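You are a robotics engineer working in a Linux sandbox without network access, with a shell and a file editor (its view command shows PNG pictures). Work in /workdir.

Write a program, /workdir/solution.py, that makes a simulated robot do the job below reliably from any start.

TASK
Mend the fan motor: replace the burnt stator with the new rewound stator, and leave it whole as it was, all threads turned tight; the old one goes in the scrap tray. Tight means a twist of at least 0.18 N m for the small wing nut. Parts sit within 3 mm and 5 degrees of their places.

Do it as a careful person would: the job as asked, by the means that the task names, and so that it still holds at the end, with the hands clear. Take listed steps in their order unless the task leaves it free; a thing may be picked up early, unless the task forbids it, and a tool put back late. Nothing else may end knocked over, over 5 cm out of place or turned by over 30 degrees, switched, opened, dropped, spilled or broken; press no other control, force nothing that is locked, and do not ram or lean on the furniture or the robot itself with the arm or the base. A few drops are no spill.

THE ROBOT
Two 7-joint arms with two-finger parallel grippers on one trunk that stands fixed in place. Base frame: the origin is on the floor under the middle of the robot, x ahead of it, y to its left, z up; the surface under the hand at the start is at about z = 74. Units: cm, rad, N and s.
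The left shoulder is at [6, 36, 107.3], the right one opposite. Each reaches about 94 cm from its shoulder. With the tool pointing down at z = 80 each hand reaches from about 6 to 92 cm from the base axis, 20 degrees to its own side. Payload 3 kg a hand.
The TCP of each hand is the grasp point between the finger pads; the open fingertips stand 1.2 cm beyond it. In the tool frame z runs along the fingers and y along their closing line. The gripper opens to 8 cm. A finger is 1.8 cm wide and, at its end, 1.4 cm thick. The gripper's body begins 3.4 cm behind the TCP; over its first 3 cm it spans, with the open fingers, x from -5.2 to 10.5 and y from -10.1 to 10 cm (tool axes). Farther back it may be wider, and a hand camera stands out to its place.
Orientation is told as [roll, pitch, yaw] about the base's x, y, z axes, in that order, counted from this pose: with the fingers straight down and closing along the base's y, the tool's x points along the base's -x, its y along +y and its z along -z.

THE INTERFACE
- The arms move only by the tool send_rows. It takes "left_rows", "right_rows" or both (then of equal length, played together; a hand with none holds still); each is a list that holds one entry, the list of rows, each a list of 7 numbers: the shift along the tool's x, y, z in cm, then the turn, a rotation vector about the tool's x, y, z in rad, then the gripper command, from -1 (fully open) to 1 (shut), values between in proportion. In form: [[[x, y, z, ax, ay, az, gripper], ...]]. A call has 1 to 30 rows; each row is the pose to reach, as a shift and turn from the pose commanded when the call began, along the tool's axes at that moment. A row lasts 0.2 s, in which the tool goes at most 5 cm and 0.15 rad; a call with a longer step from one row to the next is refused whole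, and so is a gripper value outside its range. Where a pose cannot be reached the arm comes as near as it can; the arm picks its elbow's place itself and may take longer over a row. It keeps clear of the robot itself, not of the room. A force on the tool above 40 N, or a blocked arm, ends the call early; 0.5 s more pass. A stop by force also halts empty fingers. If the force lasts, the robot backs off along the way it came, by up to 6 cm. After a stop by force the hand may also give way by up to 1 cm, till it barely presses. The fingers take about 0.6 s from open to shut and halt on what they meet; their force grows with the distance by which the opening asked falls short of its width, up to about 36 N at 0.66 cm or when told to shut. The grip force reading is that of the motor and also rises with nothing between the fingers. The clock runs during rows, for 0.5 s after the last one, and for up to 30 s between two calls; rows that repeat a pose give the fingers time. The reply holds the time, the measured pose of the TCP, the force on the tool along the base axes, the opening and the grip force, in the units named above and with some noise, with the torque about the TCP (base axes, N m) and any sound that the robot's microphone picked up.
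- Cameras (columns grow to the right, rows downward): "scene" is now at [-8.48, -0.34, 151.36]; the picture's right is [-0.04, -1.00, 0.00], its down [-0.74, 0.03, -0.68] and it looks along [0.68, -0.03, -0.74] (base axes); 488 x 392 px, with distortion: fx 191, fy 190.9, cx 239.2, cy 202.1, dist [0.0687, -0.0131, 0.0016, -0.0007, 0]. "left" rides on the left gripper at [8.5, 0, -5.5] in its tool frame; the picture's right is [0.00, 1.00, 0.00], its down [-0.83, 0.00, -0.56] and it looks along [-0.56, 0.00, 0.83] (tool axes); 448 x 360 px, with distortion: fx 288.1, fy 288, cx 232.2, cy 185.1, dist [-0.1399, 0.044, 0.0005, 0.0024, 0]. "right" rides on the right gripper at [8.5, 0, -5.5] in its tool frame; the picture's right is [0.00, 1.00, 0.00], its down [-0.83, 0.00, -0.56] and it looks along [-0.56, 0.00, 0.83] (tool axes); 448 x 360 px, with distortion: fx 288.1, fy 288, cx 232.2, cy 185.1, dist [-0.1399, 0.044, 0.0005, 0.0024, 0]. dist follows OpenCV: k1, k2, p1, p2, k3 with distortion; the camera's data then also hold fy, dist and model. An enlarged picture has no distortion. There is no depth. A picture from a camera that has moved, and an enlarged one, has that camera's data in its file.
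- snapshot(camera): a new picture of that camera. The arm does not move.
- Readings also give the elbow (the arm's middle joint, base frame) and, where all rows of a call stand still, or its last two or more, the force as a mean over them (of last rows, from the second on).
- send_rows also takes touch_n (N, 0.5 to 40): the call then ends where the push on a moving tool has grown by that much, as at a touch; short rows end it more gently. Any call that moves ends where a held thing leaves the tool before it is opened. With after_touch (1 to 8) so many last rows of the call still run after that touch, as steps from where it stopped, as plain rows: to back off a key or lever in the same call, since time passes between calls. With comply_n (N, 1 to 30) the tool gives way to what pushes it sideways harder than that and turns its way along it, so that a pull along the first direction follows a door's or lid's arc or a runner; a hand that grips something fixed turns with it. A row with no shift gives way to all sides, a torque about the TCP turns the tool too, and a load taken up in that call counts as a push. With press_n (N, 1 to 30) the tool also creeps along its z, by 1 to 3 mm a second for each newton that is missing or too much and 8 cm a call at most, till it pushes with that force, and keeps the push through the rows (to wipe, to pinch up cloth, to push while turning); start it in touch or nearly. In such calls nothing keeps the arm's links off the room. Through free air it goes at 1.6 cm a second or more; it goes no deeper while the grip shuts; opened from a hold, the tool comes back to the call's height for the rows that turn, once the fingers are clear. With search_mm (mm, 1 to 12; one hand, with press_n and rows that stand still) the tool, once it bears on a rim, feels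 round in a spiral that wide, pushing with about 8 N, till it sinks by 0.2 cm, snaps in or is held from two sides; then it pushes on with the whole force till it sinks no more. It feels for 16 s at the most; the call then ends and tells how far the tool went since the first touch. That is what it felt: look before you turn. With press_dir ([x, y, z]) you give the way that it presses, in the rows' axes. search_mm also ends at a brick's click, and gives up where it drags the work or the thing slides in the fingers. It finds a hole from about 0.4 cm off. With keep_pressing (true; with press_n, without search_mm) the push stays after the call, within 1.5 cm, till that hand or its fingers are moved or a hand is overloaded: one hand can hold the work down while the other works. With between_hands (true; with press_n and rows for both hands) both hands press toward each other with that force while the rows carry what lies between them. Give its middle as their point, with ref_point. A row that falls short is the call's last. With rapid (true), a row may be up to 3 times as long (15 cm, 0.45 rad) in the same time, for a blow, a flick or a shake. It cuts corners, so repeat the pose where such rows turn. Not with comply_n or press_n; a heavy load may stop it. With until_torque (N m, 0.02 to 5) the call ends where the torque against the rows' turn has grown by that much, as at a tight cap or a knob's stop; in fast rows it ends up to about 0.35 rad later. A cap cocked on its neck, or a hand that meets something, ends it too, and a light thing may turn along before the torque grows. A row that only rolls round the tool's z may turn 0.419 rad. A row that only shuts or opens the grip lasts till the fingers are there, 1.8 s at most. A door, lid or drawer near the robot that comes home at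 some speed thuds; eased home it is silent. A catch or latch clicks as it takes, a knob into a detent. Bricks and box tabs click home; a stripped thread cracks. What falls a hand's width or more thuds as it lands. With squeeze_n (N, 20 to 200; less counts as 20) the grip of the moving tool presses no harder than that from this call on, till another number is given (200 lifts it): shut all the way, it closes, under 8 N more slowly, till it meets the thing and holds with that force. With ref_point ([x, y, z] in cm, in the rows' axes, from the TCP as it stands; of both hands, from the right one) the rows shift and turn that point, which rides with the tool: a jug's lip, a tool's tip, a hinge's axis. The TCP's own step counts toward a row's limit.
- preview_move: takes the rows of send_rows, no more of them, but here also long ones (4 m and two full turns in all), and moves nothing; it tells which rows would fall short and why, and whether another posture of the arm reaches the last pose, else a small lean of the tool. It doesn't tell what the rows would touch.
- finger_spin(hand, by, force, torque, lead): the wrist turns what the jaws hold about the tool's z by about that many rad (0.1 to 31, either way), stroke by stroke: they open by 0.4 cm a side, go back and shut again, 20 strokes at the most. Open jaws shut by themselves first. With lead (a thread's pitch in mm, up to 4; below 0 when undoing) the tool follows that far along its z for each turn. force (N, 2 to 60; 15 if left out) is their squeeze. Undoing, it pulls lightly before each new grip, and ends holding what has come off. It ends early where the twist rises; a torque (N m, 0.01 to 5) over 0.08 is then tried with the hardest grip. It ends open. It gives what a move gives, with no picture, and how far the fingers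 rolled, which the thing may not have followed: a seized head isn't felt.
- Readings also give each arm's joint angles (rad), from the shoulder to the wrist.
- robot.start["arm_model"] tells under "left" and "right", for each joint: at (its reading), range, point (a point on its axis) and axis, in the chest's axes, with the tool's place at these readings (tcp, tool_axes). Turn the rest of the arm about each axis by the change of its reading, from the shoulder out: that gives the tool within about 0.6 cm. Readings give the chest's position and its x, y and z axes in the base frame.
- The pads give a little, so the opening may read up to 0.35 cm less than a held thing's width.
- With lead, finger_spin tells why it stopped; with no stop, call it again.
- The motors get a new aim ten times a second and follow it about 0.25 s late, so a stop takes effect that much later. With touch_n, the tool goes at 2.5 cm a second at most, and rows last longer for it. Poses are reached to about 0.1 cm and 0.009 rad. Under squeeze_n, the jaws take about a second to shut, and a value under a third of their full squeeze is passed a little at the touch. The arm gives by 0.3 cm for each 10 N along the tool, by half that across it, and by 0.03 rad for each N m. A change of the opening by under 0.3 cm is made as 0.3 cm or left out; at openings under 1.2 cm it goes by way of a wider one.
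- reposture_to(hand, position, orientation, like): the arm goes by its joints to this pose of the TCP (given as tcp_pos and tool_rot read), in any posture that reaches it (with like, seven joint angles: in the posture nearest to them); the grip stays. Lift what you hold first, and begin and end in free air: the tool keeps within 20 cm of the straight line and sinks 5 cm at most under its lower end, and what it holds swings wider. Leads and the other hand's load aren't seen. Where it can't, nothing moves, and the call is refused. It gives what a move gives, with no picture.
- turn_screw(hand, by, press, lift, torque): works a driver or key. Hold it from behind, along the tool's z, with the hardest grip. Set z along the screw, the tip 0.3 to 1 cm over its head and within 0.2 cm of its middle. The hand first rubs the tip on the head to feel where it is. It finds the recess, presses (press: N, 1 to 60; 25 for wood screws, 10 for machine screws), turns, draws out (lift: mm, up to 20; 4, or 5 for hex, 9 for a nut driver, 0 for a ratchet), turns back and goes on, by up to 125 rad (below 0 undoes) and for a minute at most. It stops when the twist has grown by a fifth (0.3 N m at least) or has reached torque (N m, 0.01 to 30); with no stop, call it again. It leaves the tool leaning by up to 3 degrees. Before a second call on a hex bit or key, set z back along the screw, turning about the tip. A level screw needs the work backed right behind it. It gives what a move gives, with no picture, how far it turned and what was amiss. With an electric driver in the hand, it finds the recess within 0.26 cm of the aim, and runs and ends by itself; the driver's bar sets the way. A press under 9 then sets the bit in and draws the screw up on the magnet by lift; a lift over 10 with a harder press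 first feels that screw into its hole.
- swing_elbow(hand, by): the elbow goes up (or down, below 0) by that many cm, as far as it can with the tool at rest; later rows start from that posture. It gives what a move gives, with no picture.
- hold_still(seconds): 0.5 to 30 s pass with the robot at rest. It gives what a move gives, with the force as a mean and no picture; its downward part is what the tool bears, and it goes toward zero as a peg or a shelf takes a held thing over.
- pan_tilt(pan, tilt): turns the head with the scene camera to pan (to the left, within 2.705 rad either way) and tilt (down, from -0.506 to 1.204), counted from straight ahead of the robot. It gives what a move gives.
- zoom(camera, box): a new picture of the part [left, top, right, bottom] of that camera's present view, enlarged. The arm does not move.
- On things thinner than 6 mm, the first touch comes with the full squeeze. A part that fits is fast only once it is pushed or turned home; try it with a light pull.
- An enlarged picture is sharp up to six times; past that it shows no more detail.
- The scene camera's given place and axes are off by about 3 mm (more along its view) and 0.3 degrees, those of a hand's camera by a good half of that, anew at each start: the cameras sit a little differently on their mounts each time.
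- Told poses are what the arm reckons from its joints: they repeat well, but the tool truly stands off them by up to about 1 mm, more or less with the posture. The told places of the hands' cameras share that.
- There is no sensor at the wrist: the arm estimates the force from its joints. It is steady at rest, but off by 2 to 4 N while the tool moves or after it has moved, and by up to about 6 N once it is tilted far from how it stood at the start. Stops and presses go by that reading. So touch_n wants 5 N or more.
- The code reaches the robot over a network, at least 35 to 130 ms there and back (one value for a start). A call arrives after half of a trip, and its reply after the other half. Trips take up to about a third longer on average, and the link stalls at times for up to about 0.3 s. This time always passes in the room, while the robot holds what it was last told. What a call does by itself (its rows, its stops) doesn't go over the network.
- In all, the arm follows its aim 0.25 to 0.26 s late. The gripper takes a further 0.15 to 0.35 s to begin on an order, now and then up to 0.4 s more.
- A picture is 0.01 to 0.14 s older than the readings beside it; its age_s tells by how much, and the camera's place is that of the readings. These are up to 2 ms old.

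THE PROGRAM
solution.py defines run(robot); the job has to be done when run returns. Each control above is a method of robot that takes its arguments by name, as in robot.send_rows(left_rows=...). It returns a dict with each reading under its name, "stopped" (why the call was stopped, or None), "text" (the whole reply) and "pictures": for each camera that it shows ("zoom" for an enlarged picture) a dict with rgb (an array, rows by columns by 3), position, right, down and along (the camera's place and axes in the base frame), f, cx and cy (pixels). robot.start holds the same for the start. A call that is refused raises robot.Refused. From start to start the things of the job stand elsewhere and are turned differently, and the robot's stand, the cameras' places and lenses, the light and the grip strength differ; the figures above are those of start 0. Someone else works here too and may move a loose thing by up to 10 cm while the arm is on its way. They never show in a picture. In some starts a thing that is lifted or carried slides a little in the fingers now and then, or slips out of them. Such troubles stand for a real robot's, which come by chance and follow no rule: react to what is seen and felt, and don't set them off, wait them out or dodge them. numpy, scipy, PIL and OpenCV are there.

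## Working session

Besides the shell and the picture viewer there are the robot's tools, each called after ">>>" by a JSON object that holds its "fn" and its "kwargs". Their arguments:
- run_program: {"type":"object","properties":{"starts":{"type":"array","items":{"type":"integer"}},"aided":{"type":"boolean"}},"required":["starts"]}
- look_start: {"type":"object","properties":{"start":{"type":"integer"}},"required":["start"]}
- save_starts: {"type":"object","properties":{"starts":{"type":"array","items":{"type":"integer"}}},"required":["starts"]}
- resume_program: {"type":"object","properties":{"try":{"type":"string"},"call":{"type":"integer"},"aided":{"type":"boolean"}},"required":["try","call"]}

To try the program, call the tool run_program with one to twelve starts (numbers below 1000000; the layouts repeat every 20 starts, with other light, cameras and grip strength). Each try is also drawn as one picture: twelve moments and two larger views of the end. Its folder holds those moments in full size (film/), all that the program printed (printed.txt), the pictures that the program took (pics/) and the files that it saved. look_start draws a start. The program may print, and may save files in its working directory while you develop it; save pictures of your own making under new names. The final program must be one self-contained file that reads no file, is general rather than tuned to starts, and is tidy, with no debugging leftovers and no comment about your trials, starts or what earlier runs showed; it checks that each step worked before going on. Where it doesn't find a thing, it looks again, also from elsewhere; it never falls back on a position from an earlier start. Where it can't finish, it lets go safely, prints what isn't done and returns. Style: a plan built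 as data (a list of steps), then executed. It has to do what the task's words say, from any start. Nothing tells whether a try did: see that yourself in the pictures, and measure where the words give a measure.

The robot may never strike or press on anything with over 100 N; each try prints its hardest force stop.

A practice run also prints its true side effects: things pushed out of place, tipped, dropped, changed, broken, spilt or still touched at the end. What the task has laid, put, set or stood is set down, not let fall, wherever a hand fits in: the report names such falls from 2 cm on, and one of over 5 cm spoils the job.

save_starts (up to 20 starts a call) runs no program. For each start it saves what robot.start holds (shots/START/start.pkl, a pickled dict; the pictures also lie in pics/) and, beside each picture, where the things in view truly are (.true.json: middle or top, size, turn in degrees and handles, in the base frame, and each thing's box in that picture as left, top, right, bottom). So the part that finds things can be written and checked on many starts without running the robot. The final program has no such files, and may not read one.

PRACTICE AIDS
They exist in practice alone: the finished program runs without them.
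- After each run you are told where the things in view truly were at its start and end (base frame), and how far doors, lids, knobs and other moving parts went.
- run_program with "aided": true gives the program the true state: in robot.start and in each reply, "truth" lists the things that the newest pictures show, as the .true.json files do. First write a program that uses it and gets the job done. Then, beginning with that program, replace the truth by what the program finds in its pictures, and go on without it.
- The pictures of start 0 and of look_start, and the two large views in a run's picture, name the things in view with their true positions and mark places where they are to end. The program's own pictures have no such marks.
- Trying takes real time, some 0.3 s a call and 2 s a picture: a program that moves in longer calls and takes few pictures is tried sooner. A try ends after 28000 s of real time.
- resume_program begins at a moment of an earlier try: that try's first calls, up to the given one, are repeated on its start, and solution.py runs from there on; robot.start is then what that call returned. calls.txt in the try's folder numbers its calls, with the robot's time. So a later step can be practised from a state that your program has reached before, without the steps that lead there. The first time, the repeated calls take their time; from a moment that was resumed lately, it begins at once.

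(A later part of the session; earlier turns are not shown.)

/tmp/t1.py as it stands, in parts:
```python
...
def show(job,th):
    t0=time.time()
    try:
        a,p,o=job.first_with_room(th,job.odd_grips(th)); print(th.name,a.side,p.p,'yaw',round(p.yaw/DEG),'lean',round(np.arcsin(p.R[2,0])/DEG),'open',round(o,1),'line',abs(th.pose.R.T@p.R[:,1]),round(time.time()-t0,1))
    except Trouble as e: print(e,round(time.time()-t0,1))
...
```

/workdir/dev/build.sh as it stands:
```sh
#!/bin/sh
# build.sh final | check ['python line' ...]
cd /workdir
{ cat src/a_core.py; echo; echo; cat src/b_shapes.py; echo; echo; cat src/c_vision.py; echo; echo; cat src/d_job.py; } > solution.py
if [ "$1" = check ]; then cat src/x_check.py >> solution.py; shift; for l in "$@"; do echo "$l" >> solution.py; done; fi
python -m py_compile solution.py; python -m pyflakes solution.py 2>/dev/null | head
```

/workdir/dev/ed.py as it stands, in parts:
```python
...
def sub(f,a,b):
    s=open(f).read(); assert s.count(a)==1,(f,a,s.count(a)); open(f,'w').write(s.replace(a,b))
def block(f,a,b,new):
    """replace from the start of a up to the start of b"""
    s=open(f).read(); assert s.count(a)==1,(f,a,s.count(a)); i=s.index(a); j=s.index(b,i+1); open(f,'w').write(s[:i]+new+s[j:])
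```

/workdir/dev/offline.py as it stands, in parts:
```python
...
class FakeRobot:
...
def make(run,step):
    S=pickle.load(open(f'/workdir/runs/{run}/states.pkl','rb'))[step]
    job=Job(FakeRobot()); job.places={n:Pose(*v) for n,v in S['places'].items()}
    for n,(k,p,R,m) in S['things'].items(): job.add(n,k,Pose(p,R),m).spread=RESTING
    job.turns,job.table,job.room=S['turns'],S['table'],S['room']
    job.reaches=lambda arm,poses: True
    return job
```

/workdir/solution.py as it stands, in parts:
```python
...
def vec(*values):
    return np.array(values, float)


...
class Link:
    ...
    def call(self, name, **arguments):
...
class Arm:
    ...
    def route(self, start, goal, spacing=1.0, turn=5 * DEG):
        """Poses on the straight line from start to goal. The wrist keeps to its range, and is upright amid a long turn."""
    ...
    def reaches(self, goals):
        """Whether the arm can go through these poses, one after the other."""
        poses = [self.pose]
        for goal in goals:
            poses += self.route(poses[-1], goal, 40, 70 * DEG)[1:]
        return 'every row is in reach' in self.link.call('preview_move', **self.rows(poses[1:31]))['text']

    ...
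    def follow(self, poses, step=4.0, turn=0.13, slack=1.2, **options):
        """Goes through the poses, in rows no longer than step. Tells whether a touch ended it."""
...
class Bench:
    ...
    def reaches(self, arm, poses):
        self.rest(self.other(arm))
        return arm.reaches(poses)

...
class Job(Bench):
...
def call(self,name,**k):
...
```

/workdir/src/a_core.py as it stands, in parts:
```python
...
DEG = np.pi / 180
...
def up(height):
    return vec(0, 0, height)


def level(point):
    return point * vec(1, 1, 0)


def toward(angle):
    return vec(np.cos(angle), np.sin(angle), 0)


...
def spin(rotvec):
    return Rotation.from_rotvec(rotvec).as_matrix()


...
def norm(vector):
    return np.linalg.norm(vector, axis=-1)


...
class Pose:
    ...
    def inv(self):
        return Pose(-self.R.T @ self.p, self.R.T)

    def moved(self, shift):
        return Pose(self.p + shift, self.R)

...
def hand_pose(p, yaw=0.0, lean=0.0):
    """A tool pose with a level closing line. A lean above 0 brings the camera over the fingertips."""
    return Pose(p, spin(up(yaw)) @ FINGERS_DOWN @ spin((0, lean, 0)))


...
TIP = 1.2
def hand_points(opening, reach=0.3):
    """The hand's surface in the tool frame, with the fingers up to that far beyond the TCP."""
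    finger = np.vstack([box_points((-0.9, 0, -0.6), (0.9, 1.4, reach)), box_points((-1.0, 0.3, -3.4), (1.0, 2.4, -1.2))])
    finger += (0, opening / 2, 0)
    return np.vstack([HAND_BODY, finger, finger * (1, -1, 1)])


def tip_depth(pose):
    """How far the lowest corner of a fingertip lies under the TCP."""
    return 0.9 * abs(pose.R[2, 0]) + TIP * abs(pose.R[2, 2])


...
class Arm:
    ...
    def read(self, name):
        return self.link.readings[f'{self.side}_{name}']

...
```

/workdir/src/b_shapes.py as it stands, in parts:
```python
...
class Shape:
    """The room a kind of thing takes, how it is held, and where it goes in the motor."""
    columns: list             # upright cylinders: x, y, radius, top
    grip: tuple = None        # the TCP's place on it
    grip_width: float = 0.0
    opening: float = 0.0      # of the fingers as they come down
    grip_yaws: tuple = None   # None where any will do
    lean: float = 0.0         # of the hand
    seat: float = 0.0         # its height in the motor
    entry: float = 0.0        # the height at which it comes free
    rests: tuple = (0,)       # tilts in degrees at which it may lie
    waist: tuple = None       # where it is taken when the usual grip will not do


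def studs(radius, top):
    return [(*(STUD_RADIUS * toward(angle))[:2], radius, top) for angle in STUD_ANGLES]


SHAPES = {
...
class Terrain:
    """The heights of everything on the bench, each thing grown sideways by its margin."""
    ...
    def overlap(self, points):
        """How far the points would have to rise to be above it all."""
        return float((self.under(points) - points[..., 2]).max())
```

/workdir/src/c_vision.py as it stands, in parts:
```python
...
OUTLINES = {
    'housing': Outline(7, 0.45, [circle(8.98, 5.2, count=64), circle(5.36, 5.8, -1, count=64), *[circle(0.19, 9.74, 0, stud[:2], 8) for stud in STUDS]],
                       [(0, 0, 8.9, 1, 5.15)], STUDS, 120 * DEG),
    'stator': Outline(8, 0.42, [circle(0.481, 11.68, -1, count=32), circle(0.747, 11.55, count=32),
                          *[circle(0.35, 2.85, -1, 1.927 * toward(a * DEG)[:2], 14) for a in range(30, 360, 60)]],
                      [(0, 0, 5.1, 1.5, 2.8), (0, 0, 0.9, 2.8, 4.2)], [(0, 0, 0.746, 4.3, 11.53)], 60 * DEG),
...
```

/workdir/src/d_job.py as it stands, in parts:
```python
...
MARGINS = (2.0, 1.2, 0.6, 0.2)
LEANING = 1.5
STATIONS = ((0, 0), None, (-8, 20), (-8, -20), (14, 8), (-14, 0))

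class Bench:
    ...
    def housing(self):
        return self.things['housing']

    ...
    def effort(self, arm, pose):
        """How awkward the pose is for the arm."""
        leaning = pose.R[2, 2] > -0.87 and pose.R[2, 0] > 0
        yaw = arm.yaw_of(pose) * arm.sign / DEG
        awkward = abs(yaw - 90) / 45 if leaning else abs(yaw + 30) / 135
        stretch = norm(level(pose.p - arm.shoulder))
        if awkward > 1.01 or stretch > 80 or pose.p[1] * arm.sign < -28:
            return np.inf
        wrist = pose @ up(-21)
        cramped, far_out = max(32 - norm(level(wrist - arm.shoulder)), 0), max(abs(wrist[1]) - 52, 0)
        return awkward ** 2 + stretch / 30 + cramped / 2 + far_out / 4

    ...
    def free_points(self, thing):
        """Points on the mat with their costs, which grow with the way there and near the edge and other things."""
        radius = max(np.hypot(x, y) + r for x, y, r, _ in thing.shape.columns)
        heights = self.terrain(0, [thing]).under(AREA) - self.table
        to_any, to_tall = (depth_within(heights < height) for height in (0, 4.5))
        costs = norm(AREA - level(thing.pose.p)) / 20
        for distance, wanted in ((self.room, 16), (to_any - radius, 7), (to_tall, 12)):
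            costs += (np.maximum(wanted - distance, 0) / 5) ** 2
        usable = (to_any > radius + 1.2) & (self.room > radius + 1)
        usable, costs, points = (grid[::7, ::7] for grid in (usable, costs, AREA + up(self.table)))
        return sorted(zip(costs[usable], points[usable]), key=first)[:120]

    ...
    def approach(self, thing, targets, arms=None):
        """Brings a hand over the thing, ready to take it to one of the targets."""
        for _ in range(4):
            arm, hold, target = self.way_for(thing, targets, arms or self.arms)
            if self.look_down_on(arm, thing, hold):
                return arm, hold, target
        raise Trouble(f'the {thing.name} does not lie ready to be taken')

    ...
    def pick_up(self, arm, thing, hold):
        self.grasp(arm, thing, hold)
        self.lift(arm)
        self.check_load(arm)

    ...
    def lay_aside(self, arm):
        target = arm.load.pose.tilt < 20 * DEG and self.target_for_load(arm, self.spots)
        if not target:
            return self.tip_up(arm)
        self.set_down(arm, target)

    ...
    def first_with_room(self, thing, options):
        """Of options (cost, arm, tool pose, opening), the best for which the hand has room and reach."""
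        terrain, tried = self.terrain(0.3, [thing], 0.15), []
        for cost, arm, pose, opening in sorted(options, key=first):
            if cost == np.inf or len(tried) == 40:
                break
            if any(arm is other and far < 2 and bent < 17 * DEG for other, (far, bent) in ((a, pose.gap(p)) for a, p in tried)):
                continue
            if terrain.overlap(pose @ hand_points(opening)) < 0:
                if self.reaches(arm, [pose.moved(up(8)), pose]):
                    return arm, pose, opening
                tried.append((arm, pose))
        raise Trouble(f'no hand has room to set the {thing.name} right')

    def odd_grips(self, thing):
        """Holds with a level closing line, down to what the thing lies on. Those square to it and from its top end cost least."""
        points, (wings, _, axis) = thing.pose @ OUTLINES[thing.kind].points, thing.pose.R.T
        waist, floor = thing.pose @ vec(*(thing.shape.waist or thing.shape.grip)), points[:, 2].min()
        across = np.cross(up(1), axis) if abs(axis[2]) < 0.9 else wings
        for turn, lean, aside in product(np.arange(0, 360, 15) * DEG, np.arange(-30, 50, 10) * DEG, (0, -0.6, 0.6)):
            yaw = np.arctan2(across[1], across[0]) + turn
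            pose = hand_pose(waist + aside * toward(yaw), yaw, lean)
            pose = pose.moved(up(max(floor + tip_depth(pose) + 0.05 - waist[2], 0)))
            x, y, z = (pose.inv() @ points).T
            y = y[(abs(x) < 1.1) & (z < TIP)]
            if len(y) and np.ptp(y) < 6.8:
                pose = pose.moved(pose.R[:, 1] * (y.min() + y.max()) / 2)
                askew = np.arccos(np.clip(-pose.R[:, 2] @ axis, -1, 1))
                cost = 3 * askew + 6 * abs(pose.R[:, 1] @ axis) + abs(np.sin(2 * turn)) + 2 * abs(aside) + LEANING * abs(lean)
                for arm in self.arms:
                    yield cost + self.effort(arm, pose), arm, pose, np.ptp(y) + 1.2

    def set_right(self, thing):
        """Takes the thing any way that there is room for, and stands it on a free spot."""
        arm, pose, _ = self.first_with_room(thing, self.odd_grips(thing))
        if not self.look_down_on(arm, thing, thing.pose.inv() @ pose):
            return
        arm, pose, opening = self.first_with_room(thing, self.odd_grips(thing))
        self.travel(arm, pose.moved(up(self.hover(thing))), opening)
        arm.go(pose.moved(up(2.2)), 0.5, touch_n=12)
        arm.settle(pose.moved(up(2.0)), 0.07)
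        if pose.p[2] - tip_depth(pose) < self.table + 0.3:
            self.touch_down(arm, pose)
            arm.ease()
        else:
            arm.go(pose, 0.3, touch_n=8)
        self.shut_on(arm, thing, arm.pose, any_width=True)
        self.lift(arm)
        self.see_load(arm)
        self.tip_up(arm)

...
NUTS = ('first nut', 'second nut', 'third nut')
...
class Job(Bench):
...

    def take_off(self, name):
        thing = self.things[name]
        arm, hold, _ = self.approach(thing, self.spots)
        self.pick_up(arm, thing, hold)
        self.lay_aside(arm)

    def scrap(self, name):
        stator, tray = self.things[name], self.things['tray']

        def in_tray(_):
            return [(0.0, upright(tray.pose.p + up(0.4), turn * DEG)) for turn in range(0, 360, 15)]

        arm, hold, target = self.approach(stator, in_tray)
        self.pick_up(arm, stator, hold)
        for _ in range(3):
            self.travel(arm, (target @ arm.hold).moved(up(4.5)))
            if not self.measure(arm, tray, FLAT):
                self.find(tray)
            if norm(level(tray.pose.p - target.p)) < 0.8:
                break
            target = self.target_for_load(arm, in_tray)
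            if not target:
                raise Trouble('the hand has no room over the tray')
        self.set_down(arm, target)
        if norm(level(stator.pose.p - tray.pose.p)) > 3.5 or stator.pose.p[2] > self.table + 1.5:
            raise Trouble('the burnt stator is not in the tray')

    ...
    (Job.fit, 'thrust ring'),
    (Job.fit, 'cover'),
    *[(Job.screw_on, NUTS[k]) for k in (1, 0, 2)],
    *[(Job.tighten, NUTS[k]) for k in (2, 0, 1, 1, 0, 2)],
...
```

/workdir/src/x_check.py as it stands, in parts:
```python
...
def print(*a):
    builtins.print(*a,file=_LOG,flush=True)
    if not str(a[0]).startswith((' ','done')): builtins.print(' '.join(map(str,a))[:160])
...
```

```bash
cd /workdir && cat src/x_check.py; cat /tmp/t1.py; cat dev/offline.py; cat dev/lg.sh; nproc; free -g
```

```text
# ---- development only: logging, comparing with the truth, recording pictures
import pickle, builtins, time, traceback
LIMIT=2000; STOP=None; INJECT={}; KEEP=True
NAMES={'housing':['motor housing'],'capacitor':['clip-on capacitor'],'cover':['top cover'],'ring':['thrust ring'],'bearing':['upper bearing'],'stator':['burnt stator','rewound stator'],'tray':['scrap tray'],'leaflet':['motor leaflet'],'nut':['small wing nut'],'stud':['motor housing'],'shaft':['burnt stator','rewound stator']}
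MID={'housing':(0,0,6.0),'stator':(0,0,5.85),'bearing':(0,0,.55),'ring':(0,0,.35),'cover':(0.93,0,2.5),'capacitor':(1.72,0,2.6),'nut':(0,0,.9),'tray':(0,0,1.5),'leaflet':(9.65,0,13.3),'stud':(0,0,0),'shaft':(0,0,5.85)}
LOOKS=[]; LAST={}; NC=[0]; SEEN={}
_LOG=open('log.txt','w')
np.set_printoptions(precision=2,suppress=True,linewidth=200)
def print(*a):
    builtins.print(*a,file=_LOG,flush=True)
    if not str(a[0]).startswith((' ','done')): builtins.print(' '.join(map(str,a))[:160])
_call=Link.call
def call(self,name,**k):
    NC[0]+=1; r=_call(self,name,**k); LAST['clock']=r.get('clock',LAST.get('clock'))
    if (LAST['clock'] or 0)>LIMIT: raise SystemError('clock')
    if name=='zoom':
        LAST['zoom']=r
        for t in r.get('truth',[]):
            if 'nut' in t['name']: continue
            o=SEEN.get(t['name']); SEEN[t['name']]=t
    if name=='preview_move' and 'every row' not in r['text']: print('      PREVIEW',r['text'][:150])
    if r.get('sound') or 'thud' in r['text'] or 'crack' in r['text']: print('      SOUND',r.get('clock'),[l for l in r['text'].splitlines() if 'sound' in l.lower()])
    return r
Link.call=call
_look=Camera.look
def look(self,points,others=()):
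    v=_look(self,points,others); LAST['view']=v
    pic=dict(LAST['zoom']['pictures']['zoom'])
    pic['rgb']=cv2.imencode('.png',pic['rgb'])[1] if KEEP else None
    LOOKS.append(dict(cam=self.name,pic=pic,eye=v.pose.p,screens=[(p.p,p.R,s) for p,s in v.screens],truth=LAST['zoom'].get('truth'),clock=LAST['clock'],tag='look'))
    return v
Camera.look=look
_locate=locate
def locate(view,outline,guess,spread):
    r=_locate(view,outline,guess,spread); LAST['fit']=r; return r
_scan=scan
def scan(*a):
    r=_scan(*a); LAST['fit']=r; return r
def versus(kind,pose):
    T=[t for t in LAST['zoom'].get('truth') or [] if t['name'] in NAMES[kind]]
    if not T or kind=='stud': return ''
    c=pose@vec(*MID[kind]); t=min(T,key=lambda t:norm(vec(*t['centre'])-c)); 
    if 'foot_top_z' in t: t=dict(t,centre=[*t['centre'][:2],(t['centre'][2]+np.mean(t['foot_top_z']))/2])
    yaw=(t['yaw']+(0 if kind in('nut','capacitor') else 90))*DEG
    dy=wrap(pose.yaw-yaw,0,OUTLINES[kind].period)/DEG if OUTLINES[kind].period and kind!='stator' else 0
    e=c-t['centre']
    return f" ERR {e} yaw {dy:.1f} truetilt {t['tilt']}"+(' BAD' if norm(e)>0.45 else '')
def logged(f,tag):
    def g(self,kind,*a):
        t0=time.process_time(); res=f(self,kind,*a); score,raw=res[0],LAST['fit'][1]; pose=res[1] if score>OUTLINES[kind].least else None; guess=a[0].p if tag=='measure' else a[0]
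        LOOKS[-1].update(tag=tag,kind=kind,score=score,p=raw.p,R=raw.R,ok=bool(pose),args=[(x.p,x.R) if isinstance(x,Pose) else vars(x) if isinstance(x,Spread) else x for x in a[:-1] if np.size(x)<100])
        q=pose or raw
        print(f"   #{len(LOOKS)-1} {LAST['clock']} {self.name[0]} {tag} {kind} {'ok' if pose else 'NONE'} {score:.2f} p={q.p} yaw {q.yaw/DEG:.0f} tilt {raw.tilt/DEG:.1f} d={q.p-guess} {time.process_time()-t0:.1f}s"+(f" w={self.arm.width}" if self.arm else '')+versus(kind,q))
        return res
    return g
Camera.fit=logged(Camera.fit,'measure'); Camera.spot=logged(Camera.spot,'spot')
_calibrate=Camera.calibrate
def calibrate(self):
    o=self.offset; _calibrate(self); print('   calibrate',self.name,f"{LAST['fit'][0]:.2f}",self.offset-o)
Camera.calibrate=calibrate
_send=Arm.send
def send(self,poses,**o):
    try: return _send(self,poses,**o)
    finally:
        r=self.link.readings
        if r['stopped'] or 'press_n' in o: print(f"      {r['clock']} {self.side[0]} {list(o.items())[:1]} p={self.pose.p} yaw={self.pose.yaw/DEG:.1f} F={self.force} w={self.width}",(r['stopped'] or '')[:90])
Arm.send=send
import os,re,zlib
RNG=np.random.default_rng(zlib.crc32(os.getcwd().encode()+str(time.time()).encode())); FUSE={}; TILT=0; SPAN=7.0
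_take=Arm.take; _pick=Bench.pick_up
def pick_up(self,arm,thing,hold):
    FUSE.clear()
    if RNG.random()<INJECT.get(thing.kind,0) and not LAST.get('dropped'): FUSE[thing.name]=RNG.uniform(0.6,SPAN)
    return _pick(self,arm,thing,hold)
Bench.pick_up=pick_up
def truth_near(job,t):
    r=job.link.call('zoom',camera='scene',box=[0,0,488,392]); T=[x for x in r.get('truth') or [] if x['name'] in NAMES[t.kind]]
    return [(np.round(vec(*x['centre'])-job.housing.pose.p,1).tolist(),x['tilt']) for x in T]
_send2=Arm.send
def send(self,poses,**o):
    t=self.load
    if t and t.name in FUSE and not o:
        k=int(FUSE[t.name]/0.2); FUSE[t.name]-=0.2*len(poses)
        if k<len(poses):
            FUSE.clear(); LAST['dropped']=True
            if TILT:
                axis=toward(RNG.uniform(0,7)); _send2(self,poses); at=self.pose
                self.go(Pose(at.p+up(4),spin(TILT*DEG*axis)@at.R),slack=9); rows=self.rows([self.pose]*4); k=0
            else: rows=self.rows(poses[:k+3]+[poses[:k+3][-1]]*3)
            for r in rows[f'{self.side}_rows'][0][k:]: r[6]=1-min(self.load_width+1.0,8)/4
            self.link.call('send_rows',**rows); print(' INJECTED',t.name,'row',k,'of',len(poses),self.pose.p-LAST['job'].housing.pose.p)
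            if TILT: self.load=None; self.go(at.moved(up(5)),slack=9); self.load=t
            return _send2(self,[self.pose]*5)
    return _send2(self,poses,**o)
Arm.send=send
_note=Bench.note_find
def note_find(self,thing,pose):
    _note(self,thing,pose)
    if thing.name in self.places: print(f"  FOUND {thing.name} rel={pose.p-self.housing.pose.p} r={norm(level(pose.p-self.housing.pose.p)):.1f} tilt {pose.tilt/DEG:.0f} mounted {thing.mounted}")
Bench.note_find=note_find
_shut=Bench.shut_on
def shut_on(self,arm,thing,pose,any_width=False):
    try: return _shut(self,arm,thing,pose,any_width)
    finally:
        if any_width: print(f"  ODD {thing.name} tilt {thing.pose.tilt/DEG:.0f} lean {np.arcsin(pose.R[2,0])/DEG:.0f} askew {np.arccos(-pose.R[:,2]@thing.pose.R[:,2])/DEG:.0f} line {abs(thing.pose.R.T@pose.R[:,1])} w={arm.width}")
Bench.shut_on=shut_on
_rest=Bench.rest
def rest(self,arm):
    p=arm.pose.p; _rest(self,arm)
    if norm(p-arm.pose.p)>1: print('      HOME',arm.side,vec(*arm.read('joint angles')))
Bench.rest=rest
_wrench=Job.wrench; TW=[]
def twist(self):
    TW.append(f"{self.pose.yaw/DEG:.0f}:{self.read('ft_torque')[2]:.2f}"+(f"w{self.width}" if 0.6<self.width<4 else ''))
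    return self.read('ft_torque')[2]
Arm.twist=property(twist)
def wrench(self,*a):
    try: return _wrench(self,*a)
    finally: print('   WRENCH',a[0],round(self.turns[a[0]],2),' '.join(TW)); TW.clear()
Job.wrench=wrench
_choose=Job.choose
def choose(self,thing,targets,ways):
    t0=time.process_time(); way=_choose(self,thing,targets,ways)
    if not way: print('   choose',thing.name,'NO WAY'); return None
    a,h,t=way
    print(f"   choose {thing.name} {a.side} yaw {(thing.pose@h).yaw/DEG:.0f} -> {t.p-level(self.housing.pose.p)} yaw {(t@h).yaw/DEG:.0f} {time.process_time()-t0:.1f}s")
    return a,h,t
Job.choose=choose
_room=Job.first_with_room
def first_with_room(self,thing,options):
    t0=time.process_time(); a,p,o=_room(self,thing,options); print(f"   upright {thing.name} {a.side} p={p.p} yaw {p.yaw/DEG:.0f} lean {np.arcsin(p.R[2,0])/DEG:.0f} open {o:.1f} {time.process_time()-t0:.1f}s"); return a,p,o
Job.first_with_room=first_with_room
_slide=Job.slide
def slide(self,arm,bearing,*a,**k):
    r=_slide(self,arm,bearing,*a,**k); print(f"  SLIDE Fp={arm.force} zp={arm.pose.p[2]:.2f} hold={arm.hold.p[2]:.2f} w={arm.width}"); return r
Job.slide=slide
def state(job):
    return dict(things={n:(t.kind,t.pose.p,t.pose.R,t.mounted) for n,t in job.things.items()},places={n:(p.p,p.R) for n,p in job.places.items()},turns=dict(job.turns),table=job.table,
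                room=job.room,offsets=[job.eyes[a].offset for a in job.arms],opening=[a.opening for a in job.arms],calls=NC[0])
STATE=None; STEPS=None
def run(robot):
    STATES={}; begin=0
    if STATE: robot.start.update(robot.hold_still(seconds=0.5)); robot.start['pictures']={h:robot.snapshot(camera=h)['pictures'][h] for h in('left','right','scene')}
    job=Job(robot); LAST['job']=job
    if STATE:
        begin=STATE['step']; job.places={n:Pose(*v) for n,v in STATE['places'].items()}
        for n,(k,p,R,m) in STATE['things'].items(): job.add(n,k,Pose(p,R),m).spread=RESTING
        job.turns,job.table,job.room=STATE['turns'],STATE['table'],STATE['room']
        for a,o,off in zip(job.arms,STATE['opening'],STATE['offsets']): a.opening=o; job.eyes[a].offset=off
    try:
        for number,step in list(enumerate(STEPS or PLAN))[0 if STEPS else begin:STOP]:
            STATES[number]=dict(state(job),step=number); LAST['dropped']=False
            if not attempt(job,step): [attempt(job,s,1) for s in STAND_DOWN]; print('Not done: '+title(step)); break
            print(f"done: {number} {title(step)} t={job.link.readings['clock']} calls={NC[0]}")
            if step[0] is Job.survey_bench: print('   table',job.table,{n:(*np.round(t.pose.p[:2]).astype(int).tolist(),round(t.pose.yaw/DEG)) for n,t in job.things.items() if not t.mounted})
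        else: STATES[number+1]=dict(state(job),step=number+1)
    except Exception: print('ABORT',traceback.format_exc()[-150:]); print(' ',traceback.format_exc())
    finally: pickle.dump(LOOKS,open('looks.pkl','wb')); pickle.dump(STATES,open('states.pkl','wb'))
exec(open('/workdir/dev/offline.py').read())
import time
def show(job,th):
    t0=time.time()
    try:
        a,p,o=job.first_with_room(th,job.odd_grips(th)); print(th.name,a.side,p.p,'yaw',round(p.yaw/DEG),'lean',round(np.arcsin(p.R[2,0])/DEG),'open',round(o,1),'line',abs(th.pose.R.T@p.R[:,1]),round(time.time()-t0,1))
    except Trouble as e: print(e,round(time.time()-t0,1))
import cv2
for run,step,name,k in (('036_start69',5,'capacitor',31),('036_start68',5,'capacitor',28),('036_start70',11,'second nut',68),('036_start66',5,'capacitor',31),('036_start67',10,'first nut',110),('036_start67',10,'first nut',118)):
    job=make(run,step); l=pickle.load(open(f'/workdir/runs/{run}/looks.pkl','rb'))[k]; th=job.things[name]; th.pose=Pose(l['p'],l['R']); th.mounted=False
    show(job,th)
print(len(job.nooks(job.things['second nut'])))
print(job.nooks(job.things['second nut'])-job.housing.pose.p)
# random places round the motor
job=make('036_start70',11); th=job.things['second nut']; th.mounted=False; rng=np.random.default_rng(0)
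for i in range(14):
    tilt=rng.choice([0,92,118,180]); R=spin(up(rng.uniform(0,7)))@spin((tilt*DEG,0,0)); p=job.housing.pose.p+toward(rng.uniform(0,7))*rng.uniform(9.7,11)
    th.pose=Pose(p-up((OUTLINES['nut'].points@R[2]).min()),R); print(tilt,end=' '); show(job,th)
"""offline Job from a saved state: job=make(run,step)"""
import pickle,sys,os
exec(compile(''.join(open(f'/workdir/src/{n}.py').read() for n in ('a_core','b_shapes','c_vision','d_job')),'src','exec'))
np.set_printoptions(precision=2,suppress=True,linewidth=200)
class FakeRobot:
    start=pickle.load(open('/workdir/shots/0/start.pkl','rb'))
    class Refused(Exception): pass
def make(run,step):
    S=pickle.load(open(f'/workdir/runs/{run}/states.pkl','rb'))[step]
    job=Job(FakeRobot()); job.places={n:Pose(*v) for n,v in S['places'].items()}
    for n,(k,p,R,m) in S['things'].items(): job.add(n,k,Pose(p,R),m).spread=RESTING
    job.turns,job.table,job.room=S['turns'],S['table'],S['room']
    job.reaches=lambda arm,poses: True
    return job
#!/bin/sh
# lg.sh run from-pattern lines [width]
grep -v PREVIEW /workdir/runs/$1/log.txt | sed -e 's/  */ /g' -e 's/\[ /[/g' -e 's/ \]/]/g' -e 's/stopped in row/row/' -e 's/ hand): the force on the tool/)/' -e 's/changed by as much.*/touch/' -e 's/passed its limit at \([0-9]* N\).*/LIMIT \1/' -e "s/\[('\([a-z_]*\)', \([0-9.]*\))\]/\1=\2/" -e 's/ measure / /' -e 's/ [0-9.]*s w=/ w=/' -e 's/truetilt/tt/' | awk -v p="$2" '$0~p{q=1} q' | head -$3 | cut -c1-${4:-170}
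2
               total        used        free      shared  buff/cache   available
Mem:               3           0           3           0           0           3
Swap:              0           0           0
```

```bash
cd /workdir && cat > /tmp/t2.py <<'E'
exec(open('/workdir/dev/offline.py').read())
job=make('036_start70',11); th=job.things['second nut']; th.mounted=False
print(job.housing.pose.p,{n:t.mounted for n,t in job.things.items()})
terrain=job.terrain(0.3,[th],0.15)
for r in (9.7,10.4,11.2):
  for az in (0,30,60,180):
    p=job.housing.pose.p+toward(az*DEG)*r; s=''
    for rel in (0,15,30,45,180,165,150):
        ok=[]
        for lean in range(-40,70,5):
            pose=hand_pose(p,(az+rel)*DEG,lean*DEG); pose=pose.moved(up(tip_depth(pose)+0.2))
            if terrain.overlap(pose@hand_points(4.0))<0: ok.append(lean)
        s+=f' {rel}:'+(f'{ok[0]}..{ok[-1]}' if ok else '-')
    print(r,az,s)
m=FakeRobot.start['arm_model']['left']
print(m if not isinstance(m,dict) else {k:v for k,v in m.items()})
E
python /tmp/t2.py
```

```text
[63.55 10.02 73.97] {'leaflet': False, 'cover': True, 'housing': True, 'burnt stator': True, 'bearing': True, 'thrust ring': True, 'capacitor': False, 'first nut': False, 'second nut': False, 'third nut': False, 'tray': False, 'rewound stator': False, 'block': False, 'lump 0': False, 'lump 1': False, 'lump 2': False, 'lump 3': False, 'lump 4': False, 'lump 5': False, 'lump 6': False, 'lump 7': False, 'lump 8': False, 'lump 9': False}
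9.7 0  0:- 15:- 30:- 45:- 180:- 165:- 150:-
9.7 30  0:- 15:- 30:- 45:- 180:- 165:- 150:-
9.7 60  0:- 15:- 30:- 45:- 180:- 165:- 150:-
9.7 180  0:45..50 15:- 30:- 45:- 180:- 165:- 150:-
10.4 0  0:25..35 15:- 30:- 45:- 180:- 165:- 150:-
10.4 30  0:- 15:- 30:- 45:- 180:- 165:- 150:-
10.4 60  0:- 15:- 30:- 45:- 180:- 165:- 150:-
10.4 180  0:25..50 15:50..50 30:- 45:- 180:-30..-30 165:- 150:-
11.2 0  0:25..25 15:25..30 30:- 45:- 180:- 165:- 150:-
11.2 30  0:- 15:25..30 30:- 45:- 180:-20..-20 165:- 150:-
11.2 60  0:- 15:- 30:- 45:- 180:- 165:- 150:-
11.2 180  0:25..50 15:25..50 30:- 45:- 180:-30..-20 165:-30..-20 150:-
{'at': [0.29601, -0.09948, 0.12846, 2.24467, 0.01518, 0.99554, 0.41626], 'range': [[-2.86234, 2.86234], [-1.72788, 1.72788], [-2.86234, 2.86234], [0.10472, 3.03687], [-2.86234, 2.86234], [-0.57596, 3.12414], [-3.64774, 2.07694]], 'point': [[6.0, 36.0, 0.0], [6.0, 36.0, 0.0], [3.0, 36.92, 31.44], [10.48, 33.53, 32.26], [44.01, 18.59, 18.29], [44.01, 18.59, 18.29], [52.06, 15.03, 7.59]], 'axis': [[0.0, 0.0, -1.0], [0.2918, 0.9565, 0.0], [0.0949, -0.029, -0.9951], [0.4114, 0.9114, 0.0127], [-0.7676, 0.3389, 0.544], [0.4039, 0.9148, 0.0], [-0.0001, 0.0, 1.0]], 'slides': [False, False, False, False, False, False, False], 'tcp': [52.06, 15.03, -2.41], 'tool_axes': [[-1.0, -0.0006, -0.0001], [-0.0006, 1.0, 0.0], [0.0001, 0.0, -1.0]]}
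```

```bash
cd /workdir && cat > /tmp/t2.py <<'E'
exec(open('/workdir/dev/offline.py').read())
job=make('036_start70',11); th=job.things['second nut']; th.mounted=False
print({n:(t.pose.p-job.housing.pose.p).round(0).tolist() for n,t in job.things.items() if not t.mounted})
for r in (9.7,10.4,11.2):
  for az in (0,30,60,90,180,240,300):
    p=job.housing.pose.p+toward(az*DEG)*r; s=''
    for lean in (25,35,45):
        pose=hand_pose(p,az*DEG,lean*DEG); pose=pose.moved(up(tip_depth(pose)+0.2)); pts=pose@hand_points(4.0)
        s+=f' | {lean}:'+','.join(f'{n[:7]} {o:.1f}' for n,t in job.things.items() if t is not th and (o:=Terrain({t:0.3},job.table+.15).overlap(pts))>0)
    print(r,az,s)
E
python /tmp/t2.py; grep -h "FOUND" runs/036_*/log.txt | awk '{print $2,$3,$(NF-4),$(NF-2),$NF}' | tr '\n' ';'
```

```text
{'leaflet': [23.0, 8.0, 0.0], 'capacitor': [-9.0, 30.0, -0.0], 'first nut': [-9.0, 16.0, 0.0], 'second nut': [-4.0, 7.0, 9.0], 'third nut': [-9.0, -18.0, 0.0], 'tray': [5.0, -32.0, 0.0], 'rewound stator': [13.0, 19.0, 2.0], 'block': [13.0, 19.0, 0.0], 'lump 0': [19.0, 53.0, 0.0], 'lump 1': [25.0, 55.0, 0.0], 'lump 2': [16.0, 48.0, 0.0], 'lump 3': [30.0, 57.0, 0.0], 'lump 4': [14.0, 58.0, 0.0], 'lump 5': [24.0, 50.0, 0.0], 'lump 6': [20.0, 47.0, 0.0], 'lump 7': [13.0, 52.0, 0.0], 'lump 8': [20.0, 59.0, 0.0], 'lump 9': [11.0, 47.0, 0.0]}
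9.7 0  | 25:housing 3.4 | 35:housing 3.2 | 45:leaflet 1.7,housing 3.1
9.7 30  | 25:housing 3.4 | 35:housing 3.2,rewound 0.7 | 45:housing 3.1,rewound 6.4
9.7 60  | 25:housing 3.4,rewound 0.3 | 35:housing 3.2,rewound 2.3,block 0.2 | 45:housing 3.1,rewound 5.6,block 1.4
9.7 90  | 25:housing 3.4,rewound 0.3 | 35:housing 3.2,rewound 1.1 | 45:housing 3.1,rewound 2.2
9.7 180  | 25:housing 3.4 | 35:housing 3.2 | 45:
9.7 240  | 25:housing 3.4 | 35:housing 3.2 | 45:housing 3.1
9.7 300  | 25:housing 3.4 | 35:housing 3.2 | 45:housing 3.1
10.4 0  | 25: | 35: | 45:leaflet 4.0
10.4 30  | 25:rewound 0.3 | 35:rewound 4.7 | 45:rewound 7.1
10.4 60  | 25:rewound 1.5 | 35:rewound 3.4,block 0.2 | 45:rewound 6.9,block 1.4
10.4 90  | 25:rewound 0.8 | 35:rewound 2.1 | 45:rewound 2.8
10.4 180  | 25: | 35: | 45:
10.4 240  | 25: | 35: | 45:
10.4 300  | 25: | 35: | 45:
11.2 0  | 25: | 35:housing 0.0 | 45:leaflet 4.7
11.2 30  | 25:rewound 0.8 | 35:rewound 5.5 | 45:rewound 8.3
11.2 60  | 25:rewound 2.0 | 35:rewound 4.2,block 0.2 | 45:rewound 7.6,block 1.4
11.2 90  | 25:rewound 1.6 | 35:rewound 2.1 | 45:rewound 2.8
11.2 180  | 25: | 35: | 45:
11.2 240  | 25: | 35:housing 0.0 | 45:third n 0.6
11.2 300  | 25: | 35: | 45:
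```

```bash
cd /workdir && cp -r src /tmp/src_037 && cat > /tmp/exp.py <<'E'
def probe(job):
    for arm in job.arms:
        print('HOME0',arm.side,vec(*arm.read('joint angles')))
    for C in ((45,-10),(55,0),(63,10)):
        for arm in job.arms:
            s=''
            for az in range(0,360,30):
                s+=f' {az}:'
                for lean in (25,40):
                    pose=hand_pose(vec(*C,75.5)+10*toward(az*DEG),az*DEG,lean*DEG)
                    s+='+' if arm.reaches([pose.moved(up(12)),pose]) else '-'
            print(' R',C,arm.side,s)
    arm=job.arms[0]
    for az in (0,30,150,180,210,240,300):
        pose=hand_pose(vec(50,0,92)+10*toward(az*DEG),az*DEG,30*DEG)
        if not arm.reaches([pose]): print(' no',az); continue
        try:
            arm.follow(arm.route(arm.pose,pose)[2::2]+[pose],3.5); print(' at',az,vec(*arm.read('joint angles')),arm.read('elbow'))
            arm.follow(arm.route(arm.pose,arm.home)[2::2]+[arm.home],3.5); print(' back',az,vec(*arm.read('joint angles')),arm.read('elbow'))
        except Trouble as t:
            print(' trouble',az,t,vec(*arm.read('joint angles')))
            r=job.link.call('reposture_to',hand=arm.side,position=[40,40,104],orientation=[0,0,0],like=J0); print(' re',r['text'][:200],vec(*arm.read('joint angles')))
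    t=job.link.readings['clock']; r=job.link.call('reposture_to',hand=arm.side,position=[40,40,104],orientation=[0,0,0],like=J0); print(' re',r['text'][:300],r['clock']-t,vec(*arm.read('joint angles')))
J0=[-0.1,-0.5,0,2.5,0,1.1,-0.1]
STEPS=[(Job.prepare,),(probe,)]
E
dev/build.sh check && cat /tmp/exp.py >> solution.py; grep -h HOME runs/036_start6*/log.txt | head -5
```

```text
(no output)
```

>>> {"fn": "run_program", "kwargs": {"starts": [10], "aided": true}}

```text
start 10: the program ran to its end; ended at 125 s after 178 calls; force stops 0; side effects: none; picture: runs/037_start10/film.png
truly, at the start (base frame, cm): rewound stator middle [76.2, 29.0, 81.7], turned -108.0 degrees; top cover middle [64.5, 10.0, 81.7], turned -90.0 degrees; clip-on capacitor middle [62.6, 8.5, 86.8], turned -120.0 degrees; small wing nut middle [71.5, 10.0, 83.4], turned -90.0 degrees; small wing nut middle [59.5, 16.9, 83.4], turned -90.0 degrees; small wing nut middle [59.5, 3.1, 83.4], turned -90.0 degrees; burnt stator middle [63.5, 10.0, 82.8], turned -90.0 degrees; scrap top [68.5, -22.0, 74.4], turned -90.0 degrees; scrap tray middle [68.5, -22.0, 75.5], turned -90.0 degrees; stator rest block middle [76.2, 29.0, 75.3], turned -108.0 degrees; motor housing middle [63.5, 10.0, 80.0], turned -90.0 degrees
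truly, at the end (base frame, cm): rewound stator middle [76.2, 29.0, 81.7], turned -108.0 degrees; top cover middle [64.5, 10.0, 81.7], turned -90.0 degrees; clip-on capacitor middle [62.6, 8.5, 86.8], turned -120.0 degrees; small wing nut middle [71.5, 10.0, 83.4], turned -90.0 degrees; small wing nut middle [59.5, 16.9, 83.4], turned -90.0 degrees; small wing nut middle [59.5, 3.1, 83.4], turned -90.0 degrees; burnt stator middle [63.5, 10.0, 82.8], turned -90.0 degrees; scrap top [68.5, -22.0, 74.4], turned -90.0 degrees; scrap tray middle [68.5, -22.0, 75.5], turned -90.0 degrees
HOME0 left [-0.05 -0.62 -0.07  2.74 -0.04  1.02 -0.08]
HOME0 right [-0.03 -0.62 -0.09  2.74 -0.06  1.02 -0.07]
```

```bash
cd /workdir && grep -v PREVIEW runs/037_start10/log.txt | cut -c1-330; grep PREVIEW runs/037_start10/log.txt | cut -c1-170 | head -8
```

```text
   calibrate left 0.78 [ 0.08 -0.02 -0.23]
   calibrate right 0.79 [-0.02  0.15 -0.08]
      HOME left [-0.05 -0.62 -0.07  2.74 -0.04  1.02 -0.08]
      HOME right [-0.03 -0.62 -0.09  2.74 -0.06  1.02 -0.07]
done: 0 prepare t=8.3 calls=6
HOME0 left [-0.05 -0.62 -0.07  2.74 -0.04  1.02 -0.08]
HOME0 right [-0.03 -0.62 -0.09  2.74 -0.06  1.02 -0.07]
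 R (45, -10) left  0:++ 30:++ 60:++ 90:++ 120:++ 150:++ 180:++ 210:++ 240:++ 270:-- 300:+- 330:+-
 R (45, -10) right  0:++ 30:++ 60:++ 90:++ 120:++ 150:++ 180:++ 210:++ 240:++ 270:++ 300:++ 330:++
 R (55, 0) left  0:+- 30:++ 60:++ 90:++ 120:++ 150:++ 180:++ 210:++ 240:++ 270:++ 300:+- 330:+-
 R (55, 0) right  0:+- 30:+- 60:+- 90:++ 120:++ 150:++ 180:++ 210:++ 240:++ 270:++ 300:++ 330:++
 R (63, 10) left  0:-- 30:++ 60:++ 90:++ 120:++ 150:++ 180:++ 210:++ 240:++ 270:++ 300:+- 330:--
 R (63, 10) right  0:-- 30:-- 60:-- 90:-- 120:+- 150:++ 180:++ 210:++ 240:++ 270:++ 300:++ 330:--
 at 0 [0.34 0.78 0.25 1.29 0.09 1.54 0.53] [31.61, 24.79, 124.2]
 back 0 [-0.05 -0.62 -0.07  2.74 -0.04  1.02 -0.08] [-5.48, 36.01, 137.9]
 at 30 [0.21 0.56 0.24 1.69 0.31 1.24 0.81] [28.61, 29.2, 129.9]
 back 30 [-0.05 -0.62 -0.07  2.75 -0.04  1.01 -0.08] [-5.7, 36.0, 137.81]
 at 150 [ 0.51  0.02  0.03  2.6  -1.47  0.01 -1.65] [13.61, 31.49, 138.81]
 back 150 [-0.07 -0.62 -0.05  2.74 -0.03  1.01 -0.09] [-5.59, 35.6, 137.79]
 at 180 [ 0.57  0.04  0.25  2.52 -1.1   0.44 -1.33] [12.71, 29.22, 138.51]
 back 180 [-0.08 -0.62 -0.04  2.75 -0.03  1.02 -0.09] [-5.7, 35.31, 137.8]
 at 210 [ 0.6   0.23  0.38  2.23 -0.84  0.86 -1.03] [16.41, 25.1, 136.28]
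 back 210 [-0.09 -0.62 -0.03  2.74 -0.02  1.02 -0.1 ] [-5.58, 35.22, 137.8]
 at 240 [ 0.62  0.49  0.41  1.83 -0.69  1.24 -0.73] [21.59, 20.91, 131.72]
 back 240 [-0.09 -0.62 -0.03  2.74 -0.01  1.02 -0.11] [-5.6, 35.21, 137.8]
 at 300 [ 0.6   0.92  0.32  1.04 -0.35  1.73 -0.15] [29.3, 17.1, 120.2]
 back 300 [-0.08 -0.62 -0.03  2.75 -0.02  1.02 -0.1 ] [-5.8, 35.29, 137.81]
 re clock: 124.7
left_tcp_pos: [40.03, 40.02, 104.0]
left_tool_rot: [-0.002, -0.002, -0.002]
left_wrist_force: [0.3, -0.3, 0.8]
left_ft_torque: [-0.01, 0.23, -0.19]
left_grip_width: 7.99
left_gripper_force: 0.0
left_joint angles: [-0.319, -0.63, 0.195, 2.74, 0.136, 1.023, -0.232]
left_elbow: [-5.0, 30.7 1.2000000000000028 [-0.32 -0.63  0.2   2.74  0.14  1.02 -0.23]
done: 1 probe t=124.7 calls=178
      PREVIEW left hand would fall short: row 2, 3 (row 2: the arm would meet the other arm; short by 2.8 cm and 0.07 rad; another posture of the arm reaches the la
      PREVIEW left hand would fall short: row 2, 3 (row 2: the arm would meet the other arm; short by 5.6 cm and 0.157 rad; no clear posture reaches the last pose f
      PREVIEW left hand would fall short: row 2, 3 (row 2: the arm is stretched; short by 4.3 cm and 0.087 rad; no clear posture reaches the last pose from here; it
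      PREVIEW left hand would fall short: row 2, 3 (row 2: the arm is stretched; short by 3.5 cm and 0.052 rad; no clear posture reaches the last pose from here; it
      PREVIEW left hand would fall short: row 2, 3 (row 2: the arm is stretched; short by 1.6 cm and 0.017 rad; no clear posture reaches the last pose from here; it
      PREVIEW left hand would fall short: row 2, 3 (row 2: the arm is stretched; short by 3.7 cm and 0.087 rad; no clear posture reaches the last pose from here; it
      PREVIEW left hand would fall short: row 2, 3 (row 2: the arm is stretched; short by 4.7 cm and 0.07 rad; no clear posture reaches the last pose from here; it 
      PREVIEW right hand would fall short: row 2, 3 (row 2: the arm is stretched; short by 1.7 cm and 0.017 rad; no clear posture reaches the last pose from here; i
```

```bash
cd /workdir && cat > /tmp/e1.py <<'E'
exec(open('/workdir/dev/ed.py').read())
sub(J,'''        awkward = abs(yaw - 90) / 45 if leaning else abs(yaw + 30) / 135
        stretch = norm(level(pose.p - arm.shoulder))
        if awkward > 1.01 or stretch > 80 or pose.p[1] * arm.sign < -28:
            return np.inf
''','''        awkward = abs(yaw - 90) / 45 if leaning else abs(yaw + 30) / 135
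        stretch = norm(level(pose.p - arm.shoulder))
        if abs(yaw + 50) > 174 or stretch > 80 or pose.p[1] * arm.sign < -28:
            return np.inf
        if awkward > 1.01:
            awkward = 2.5 if leaning or pose.R[2, 2] > -0.97 else np.inf
''')
sub(J,'''        terrain, tried = self.terrain(0.3, [thing], 0.15), []
''','''        terrain, tried = self.terrain(0.2, [thing], 0.15), []
''')
sub(J,'''            if terrain.overlap(pose @ hand_points(opening)) < 0:
''','''            if terrain.overlap(pose @ hand_points(opening)) < 0 and terrain.overlap(pose @ hand_points(opening, TIP)) < 0.9:
''')
block(J,'        for turn, lean, aside in product(','    def set_right(','''        for turn, lean, aside in product(np.arange(0, 360, 15) * DEG, np.arange(-30, 50, 10) * DEG, np.arange(-1.2, 1.3, 0.4)):
            yaw = np.arctan2(across[1], across[0]) + turn
            pose = hand_pose(waist + aside * toward(yaw), yaw, lean)
            pose = pose.moved(up(max(floor + tip_depth(pose) + 0.05 - waist[2], 0)))
            (x, y, z), (off, _, ahead) = (pose.inv() @ points).T, pose.inv() @ waist
            y = y[(abs(x) < 1.1) & (z < TIP)]
            if len(y) and np.ptp(y) < 6.8 and abs(off) < 0.8 and ahead < TIP + 0.1:
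                pose = pose.moved(pose.R[:, 1] * (y.min() + y.max()) / 2)
                askew = np.arccos(np.clip(-pose.R[:, 2] @ axis, -1, 1))
                cost = 3 * askew + 6 * abs(pose.R[:, 1] @ axis) + abs(np.sin(2 * turn)) + 1.5 * abs(lean) + 2 * abs(off) + 4 * max(ahead - 0.7, 0)
                for arm in self.arms:
                    yield cost + self.effort(arm, pose), arm, pose, np.ptp(y) + 1.2

''')
sub(J,'LEANING = 1.5\n','')
block(J,'    def take_off(self, name):','    def scrap(','''    def take_off(self, name, gap=5.5):
        """Lays a part aside. One that has come to lie low, and that far from the motor's axis, may stay there."""
        thing = self.things[name]
        away = norm(level(thing.pose.p - self.housing.pose.p)) - thing.shape.radius
        if thing.mounted or away < gap or thing.pose.p[2] > self.table + 7:
            arm, hold, _ = self.approach(thing, self.spots)
            self.pick_up(arm, thing, hold)
            self.lay_aside(arm)

    def move_clear(self, name):
        """Fetches a part that lies close by the motor, while the open motor leaves the most room for that."""
        self.take_off(name, 13)

''')
sub(J,'''        radius = max(np.hypot(x, y) + r for x, y, r, _ in thing.shape.columns)
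        heights = self''','''        radius = thing.shape.radius
        heights = self''')
sub(B,'''will not do

''','''will not do

    @property
    def radius(self):
        return max(np.hypot(x, y) + radius for x, y, radius, _ in self.columns)

''')
sub(J,'''    (Job.fit, 'cover'),
''','''    *[(Job.move_clear, name) for name in (*NUTS, 'capacitor')],
    (Job.fit, 'cover'),
''')
E
cat dev/ed.py; python /tmp/e1.py; dev/build.sh check; cat >> /tmp/t1.py <<'E'
print('cover off, stator gone')
for n in ('cover','thrust ring'): del job.things[n]
del job.things['rewound stator']
rng=np.random.default_rng(0)
for i in range(14):
    tilt=rng.choice([0,92,118,180]); R=spin(up(rng.uniform(0,7)))@spin((tilt*DEG,0,0)); a,r=rng.uniform(0,7),rng.uniform(9.7,11); p=job.housing.pose.p+toward(a)*r
    th.pose=Pose(p-up((OUTLINES['nut'].points@R[2]).min()),R); print(tilt,round(a/DEG),round(r,1),end=' '); show(job,th)
E
python /tmp/t1.py | grep -v '^ \[\|^\[\['
```

```text
A='/workdir/src/a_core.py'; V='/workdir/src/c_vision.py'; J='/workdir/src/d_job.py'; B='/workdir/src/b_shapes.py'; X='/workdir/src/x_check.py'
def sub(f,a,b):
    s=open(f).read(); assert s.count(a)==1,(f,a,s.count(a)); open(f,'w').write(s.replace(a,b))
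def block(f,a,b,new):
    """replace from the start of a up to the start of b"""
    s=open(f).read(); assert s.count(a)==1,(f,a,s.count(a)); i=s.index(a); j=s.index(b,i+1); open(f,'w').write(s[:i]+new+s[j:])
capacitor left [69.1  -4.08 75.39] yaw -164 lean -30 open 3.9 line [1.   0.07 0.  ] 0.1
capacitor left [30.4  32.05 78.16] yaw -42 lean 20 open 4.0 line [0.   1.   0.02] 0.1
second nut left [60.18 20.4  75.51] yaw 116 lean 30 open 4.2 line [0.87 0.5  0.01] 0.3
capacitor left [46.46 40.51 75.53] yaw -34 lean 20 open 3.9 line [1.   0.09 0.  ] 0.1
first nut left [62.85 44.17 75.37] yaw -112 lean -10 open 4.6 line [0.97 0.22 0.  ] 0.1
first nut left [70.56 44.69 75.25] yaw -42 lean 0 open 4.6 line [1.   0.02 0.  ] 0.1
33
180 no hand has room to set the second nut right 0.3
118 no hand has room to set the second nut right 0.3
180 second nut left [74.57 13.3  75.51] yaw -142 lean -30 open 2.6 line [0. 1. 0.] 0.2
118 no hand has room to set the second nut right 0.5
180 second nut left [74.03  7.4  75.51] yaw -20 lean 30 open 4.6 line [1. 0. 0.] 0.3
118 no hand has room to set the second nut right 0.4
0 second nut right [61.37 -1.07 75.45] yaw 59 lean -20 open 2.8 line [0.5  0.87 0.  ] 0.4
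0 no hand has room to set the second nut right 0.3
92 second nut right [63.74 -0.72 75.51] yaw -84 lean 30 open 3.4 line [0.26 0.03 0.97] 0.5
118 second nut right [68.08 -0.73 75.45] yaw 129 lean -20 open 4.6 line [0.97 0.12 0.23] 0.1
92 second nut left [74.61 10.33 75.51] yaw 15 lean 30 open 2.9 line [0.   0.03 1.  ] 0.3
92 no hand has room to set the second nut right 0.5
118 second nut left [53.81 14.96 75.45] yaw -29 lean -20 open 3.4 line [0.26 0.45 0.85] 0.3
118 no hand has room to set the second nut right 0.5
cover off, stator gone
180 16 9.7 second nut left [73.63 13.02 75.45] yaw 18 lean 20 open 4.6 line [1. 0. 0.] 0.2
118 366 10.5 no hand has room to set the second nut right 0.3
180 375 10.8 second nut left [74.31 12.96 75.45] yaw 23 lean 20 open 2.6 line [0.26 0.97 0.  ] 0.1
118 344 9.7 no hand has room to set the second nut right 0.5
180 346 10.4 second nut left [74.03  7.4  75.45] yaw -20 lean 20 open 4.6 line [1. 0. 0.] 0.1
118 170 9.7 no hand has room to set the second nut right 0.4
0 260 10.5 second nut right [61.43 -1.08 75.45] yaw 74 lean -20 open 2.5 line [0.26 0.97 0.  ] 0.3
0 400 11.0 second nut left [71.96 17.06 75.36] yaw -131 lean -10 open 4.5 line [0.97 0.26 0.  ] 0.1
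92 276 10.2 second nut left [63.74 -0.72 75.45] yaw -84 lean 20 open 3.4 line [0.26 0.03 0.97] 0.4
118 289 10.4 second nut left [68.08 -0.73 75.45] yaw -51 lean 20 open 4.6 line [0.97 0.12 0.23] 0.1
92 357 10.9 second nut left [74.61 10.33 75.51] yaw 15 lean 30 open 2.9 line [0.   0.03 1.  ] 0.3
92 229 10.1 no hand has room to set the second nut right 0.5
118 157 10.9 second nut left [53.71 14.98 75.36] yaw -44 lean -10 open 3.1 line [0.   0.47 0.88] 0.2
118 250 9.8 no hand has room to set the second nut right 0.4
```

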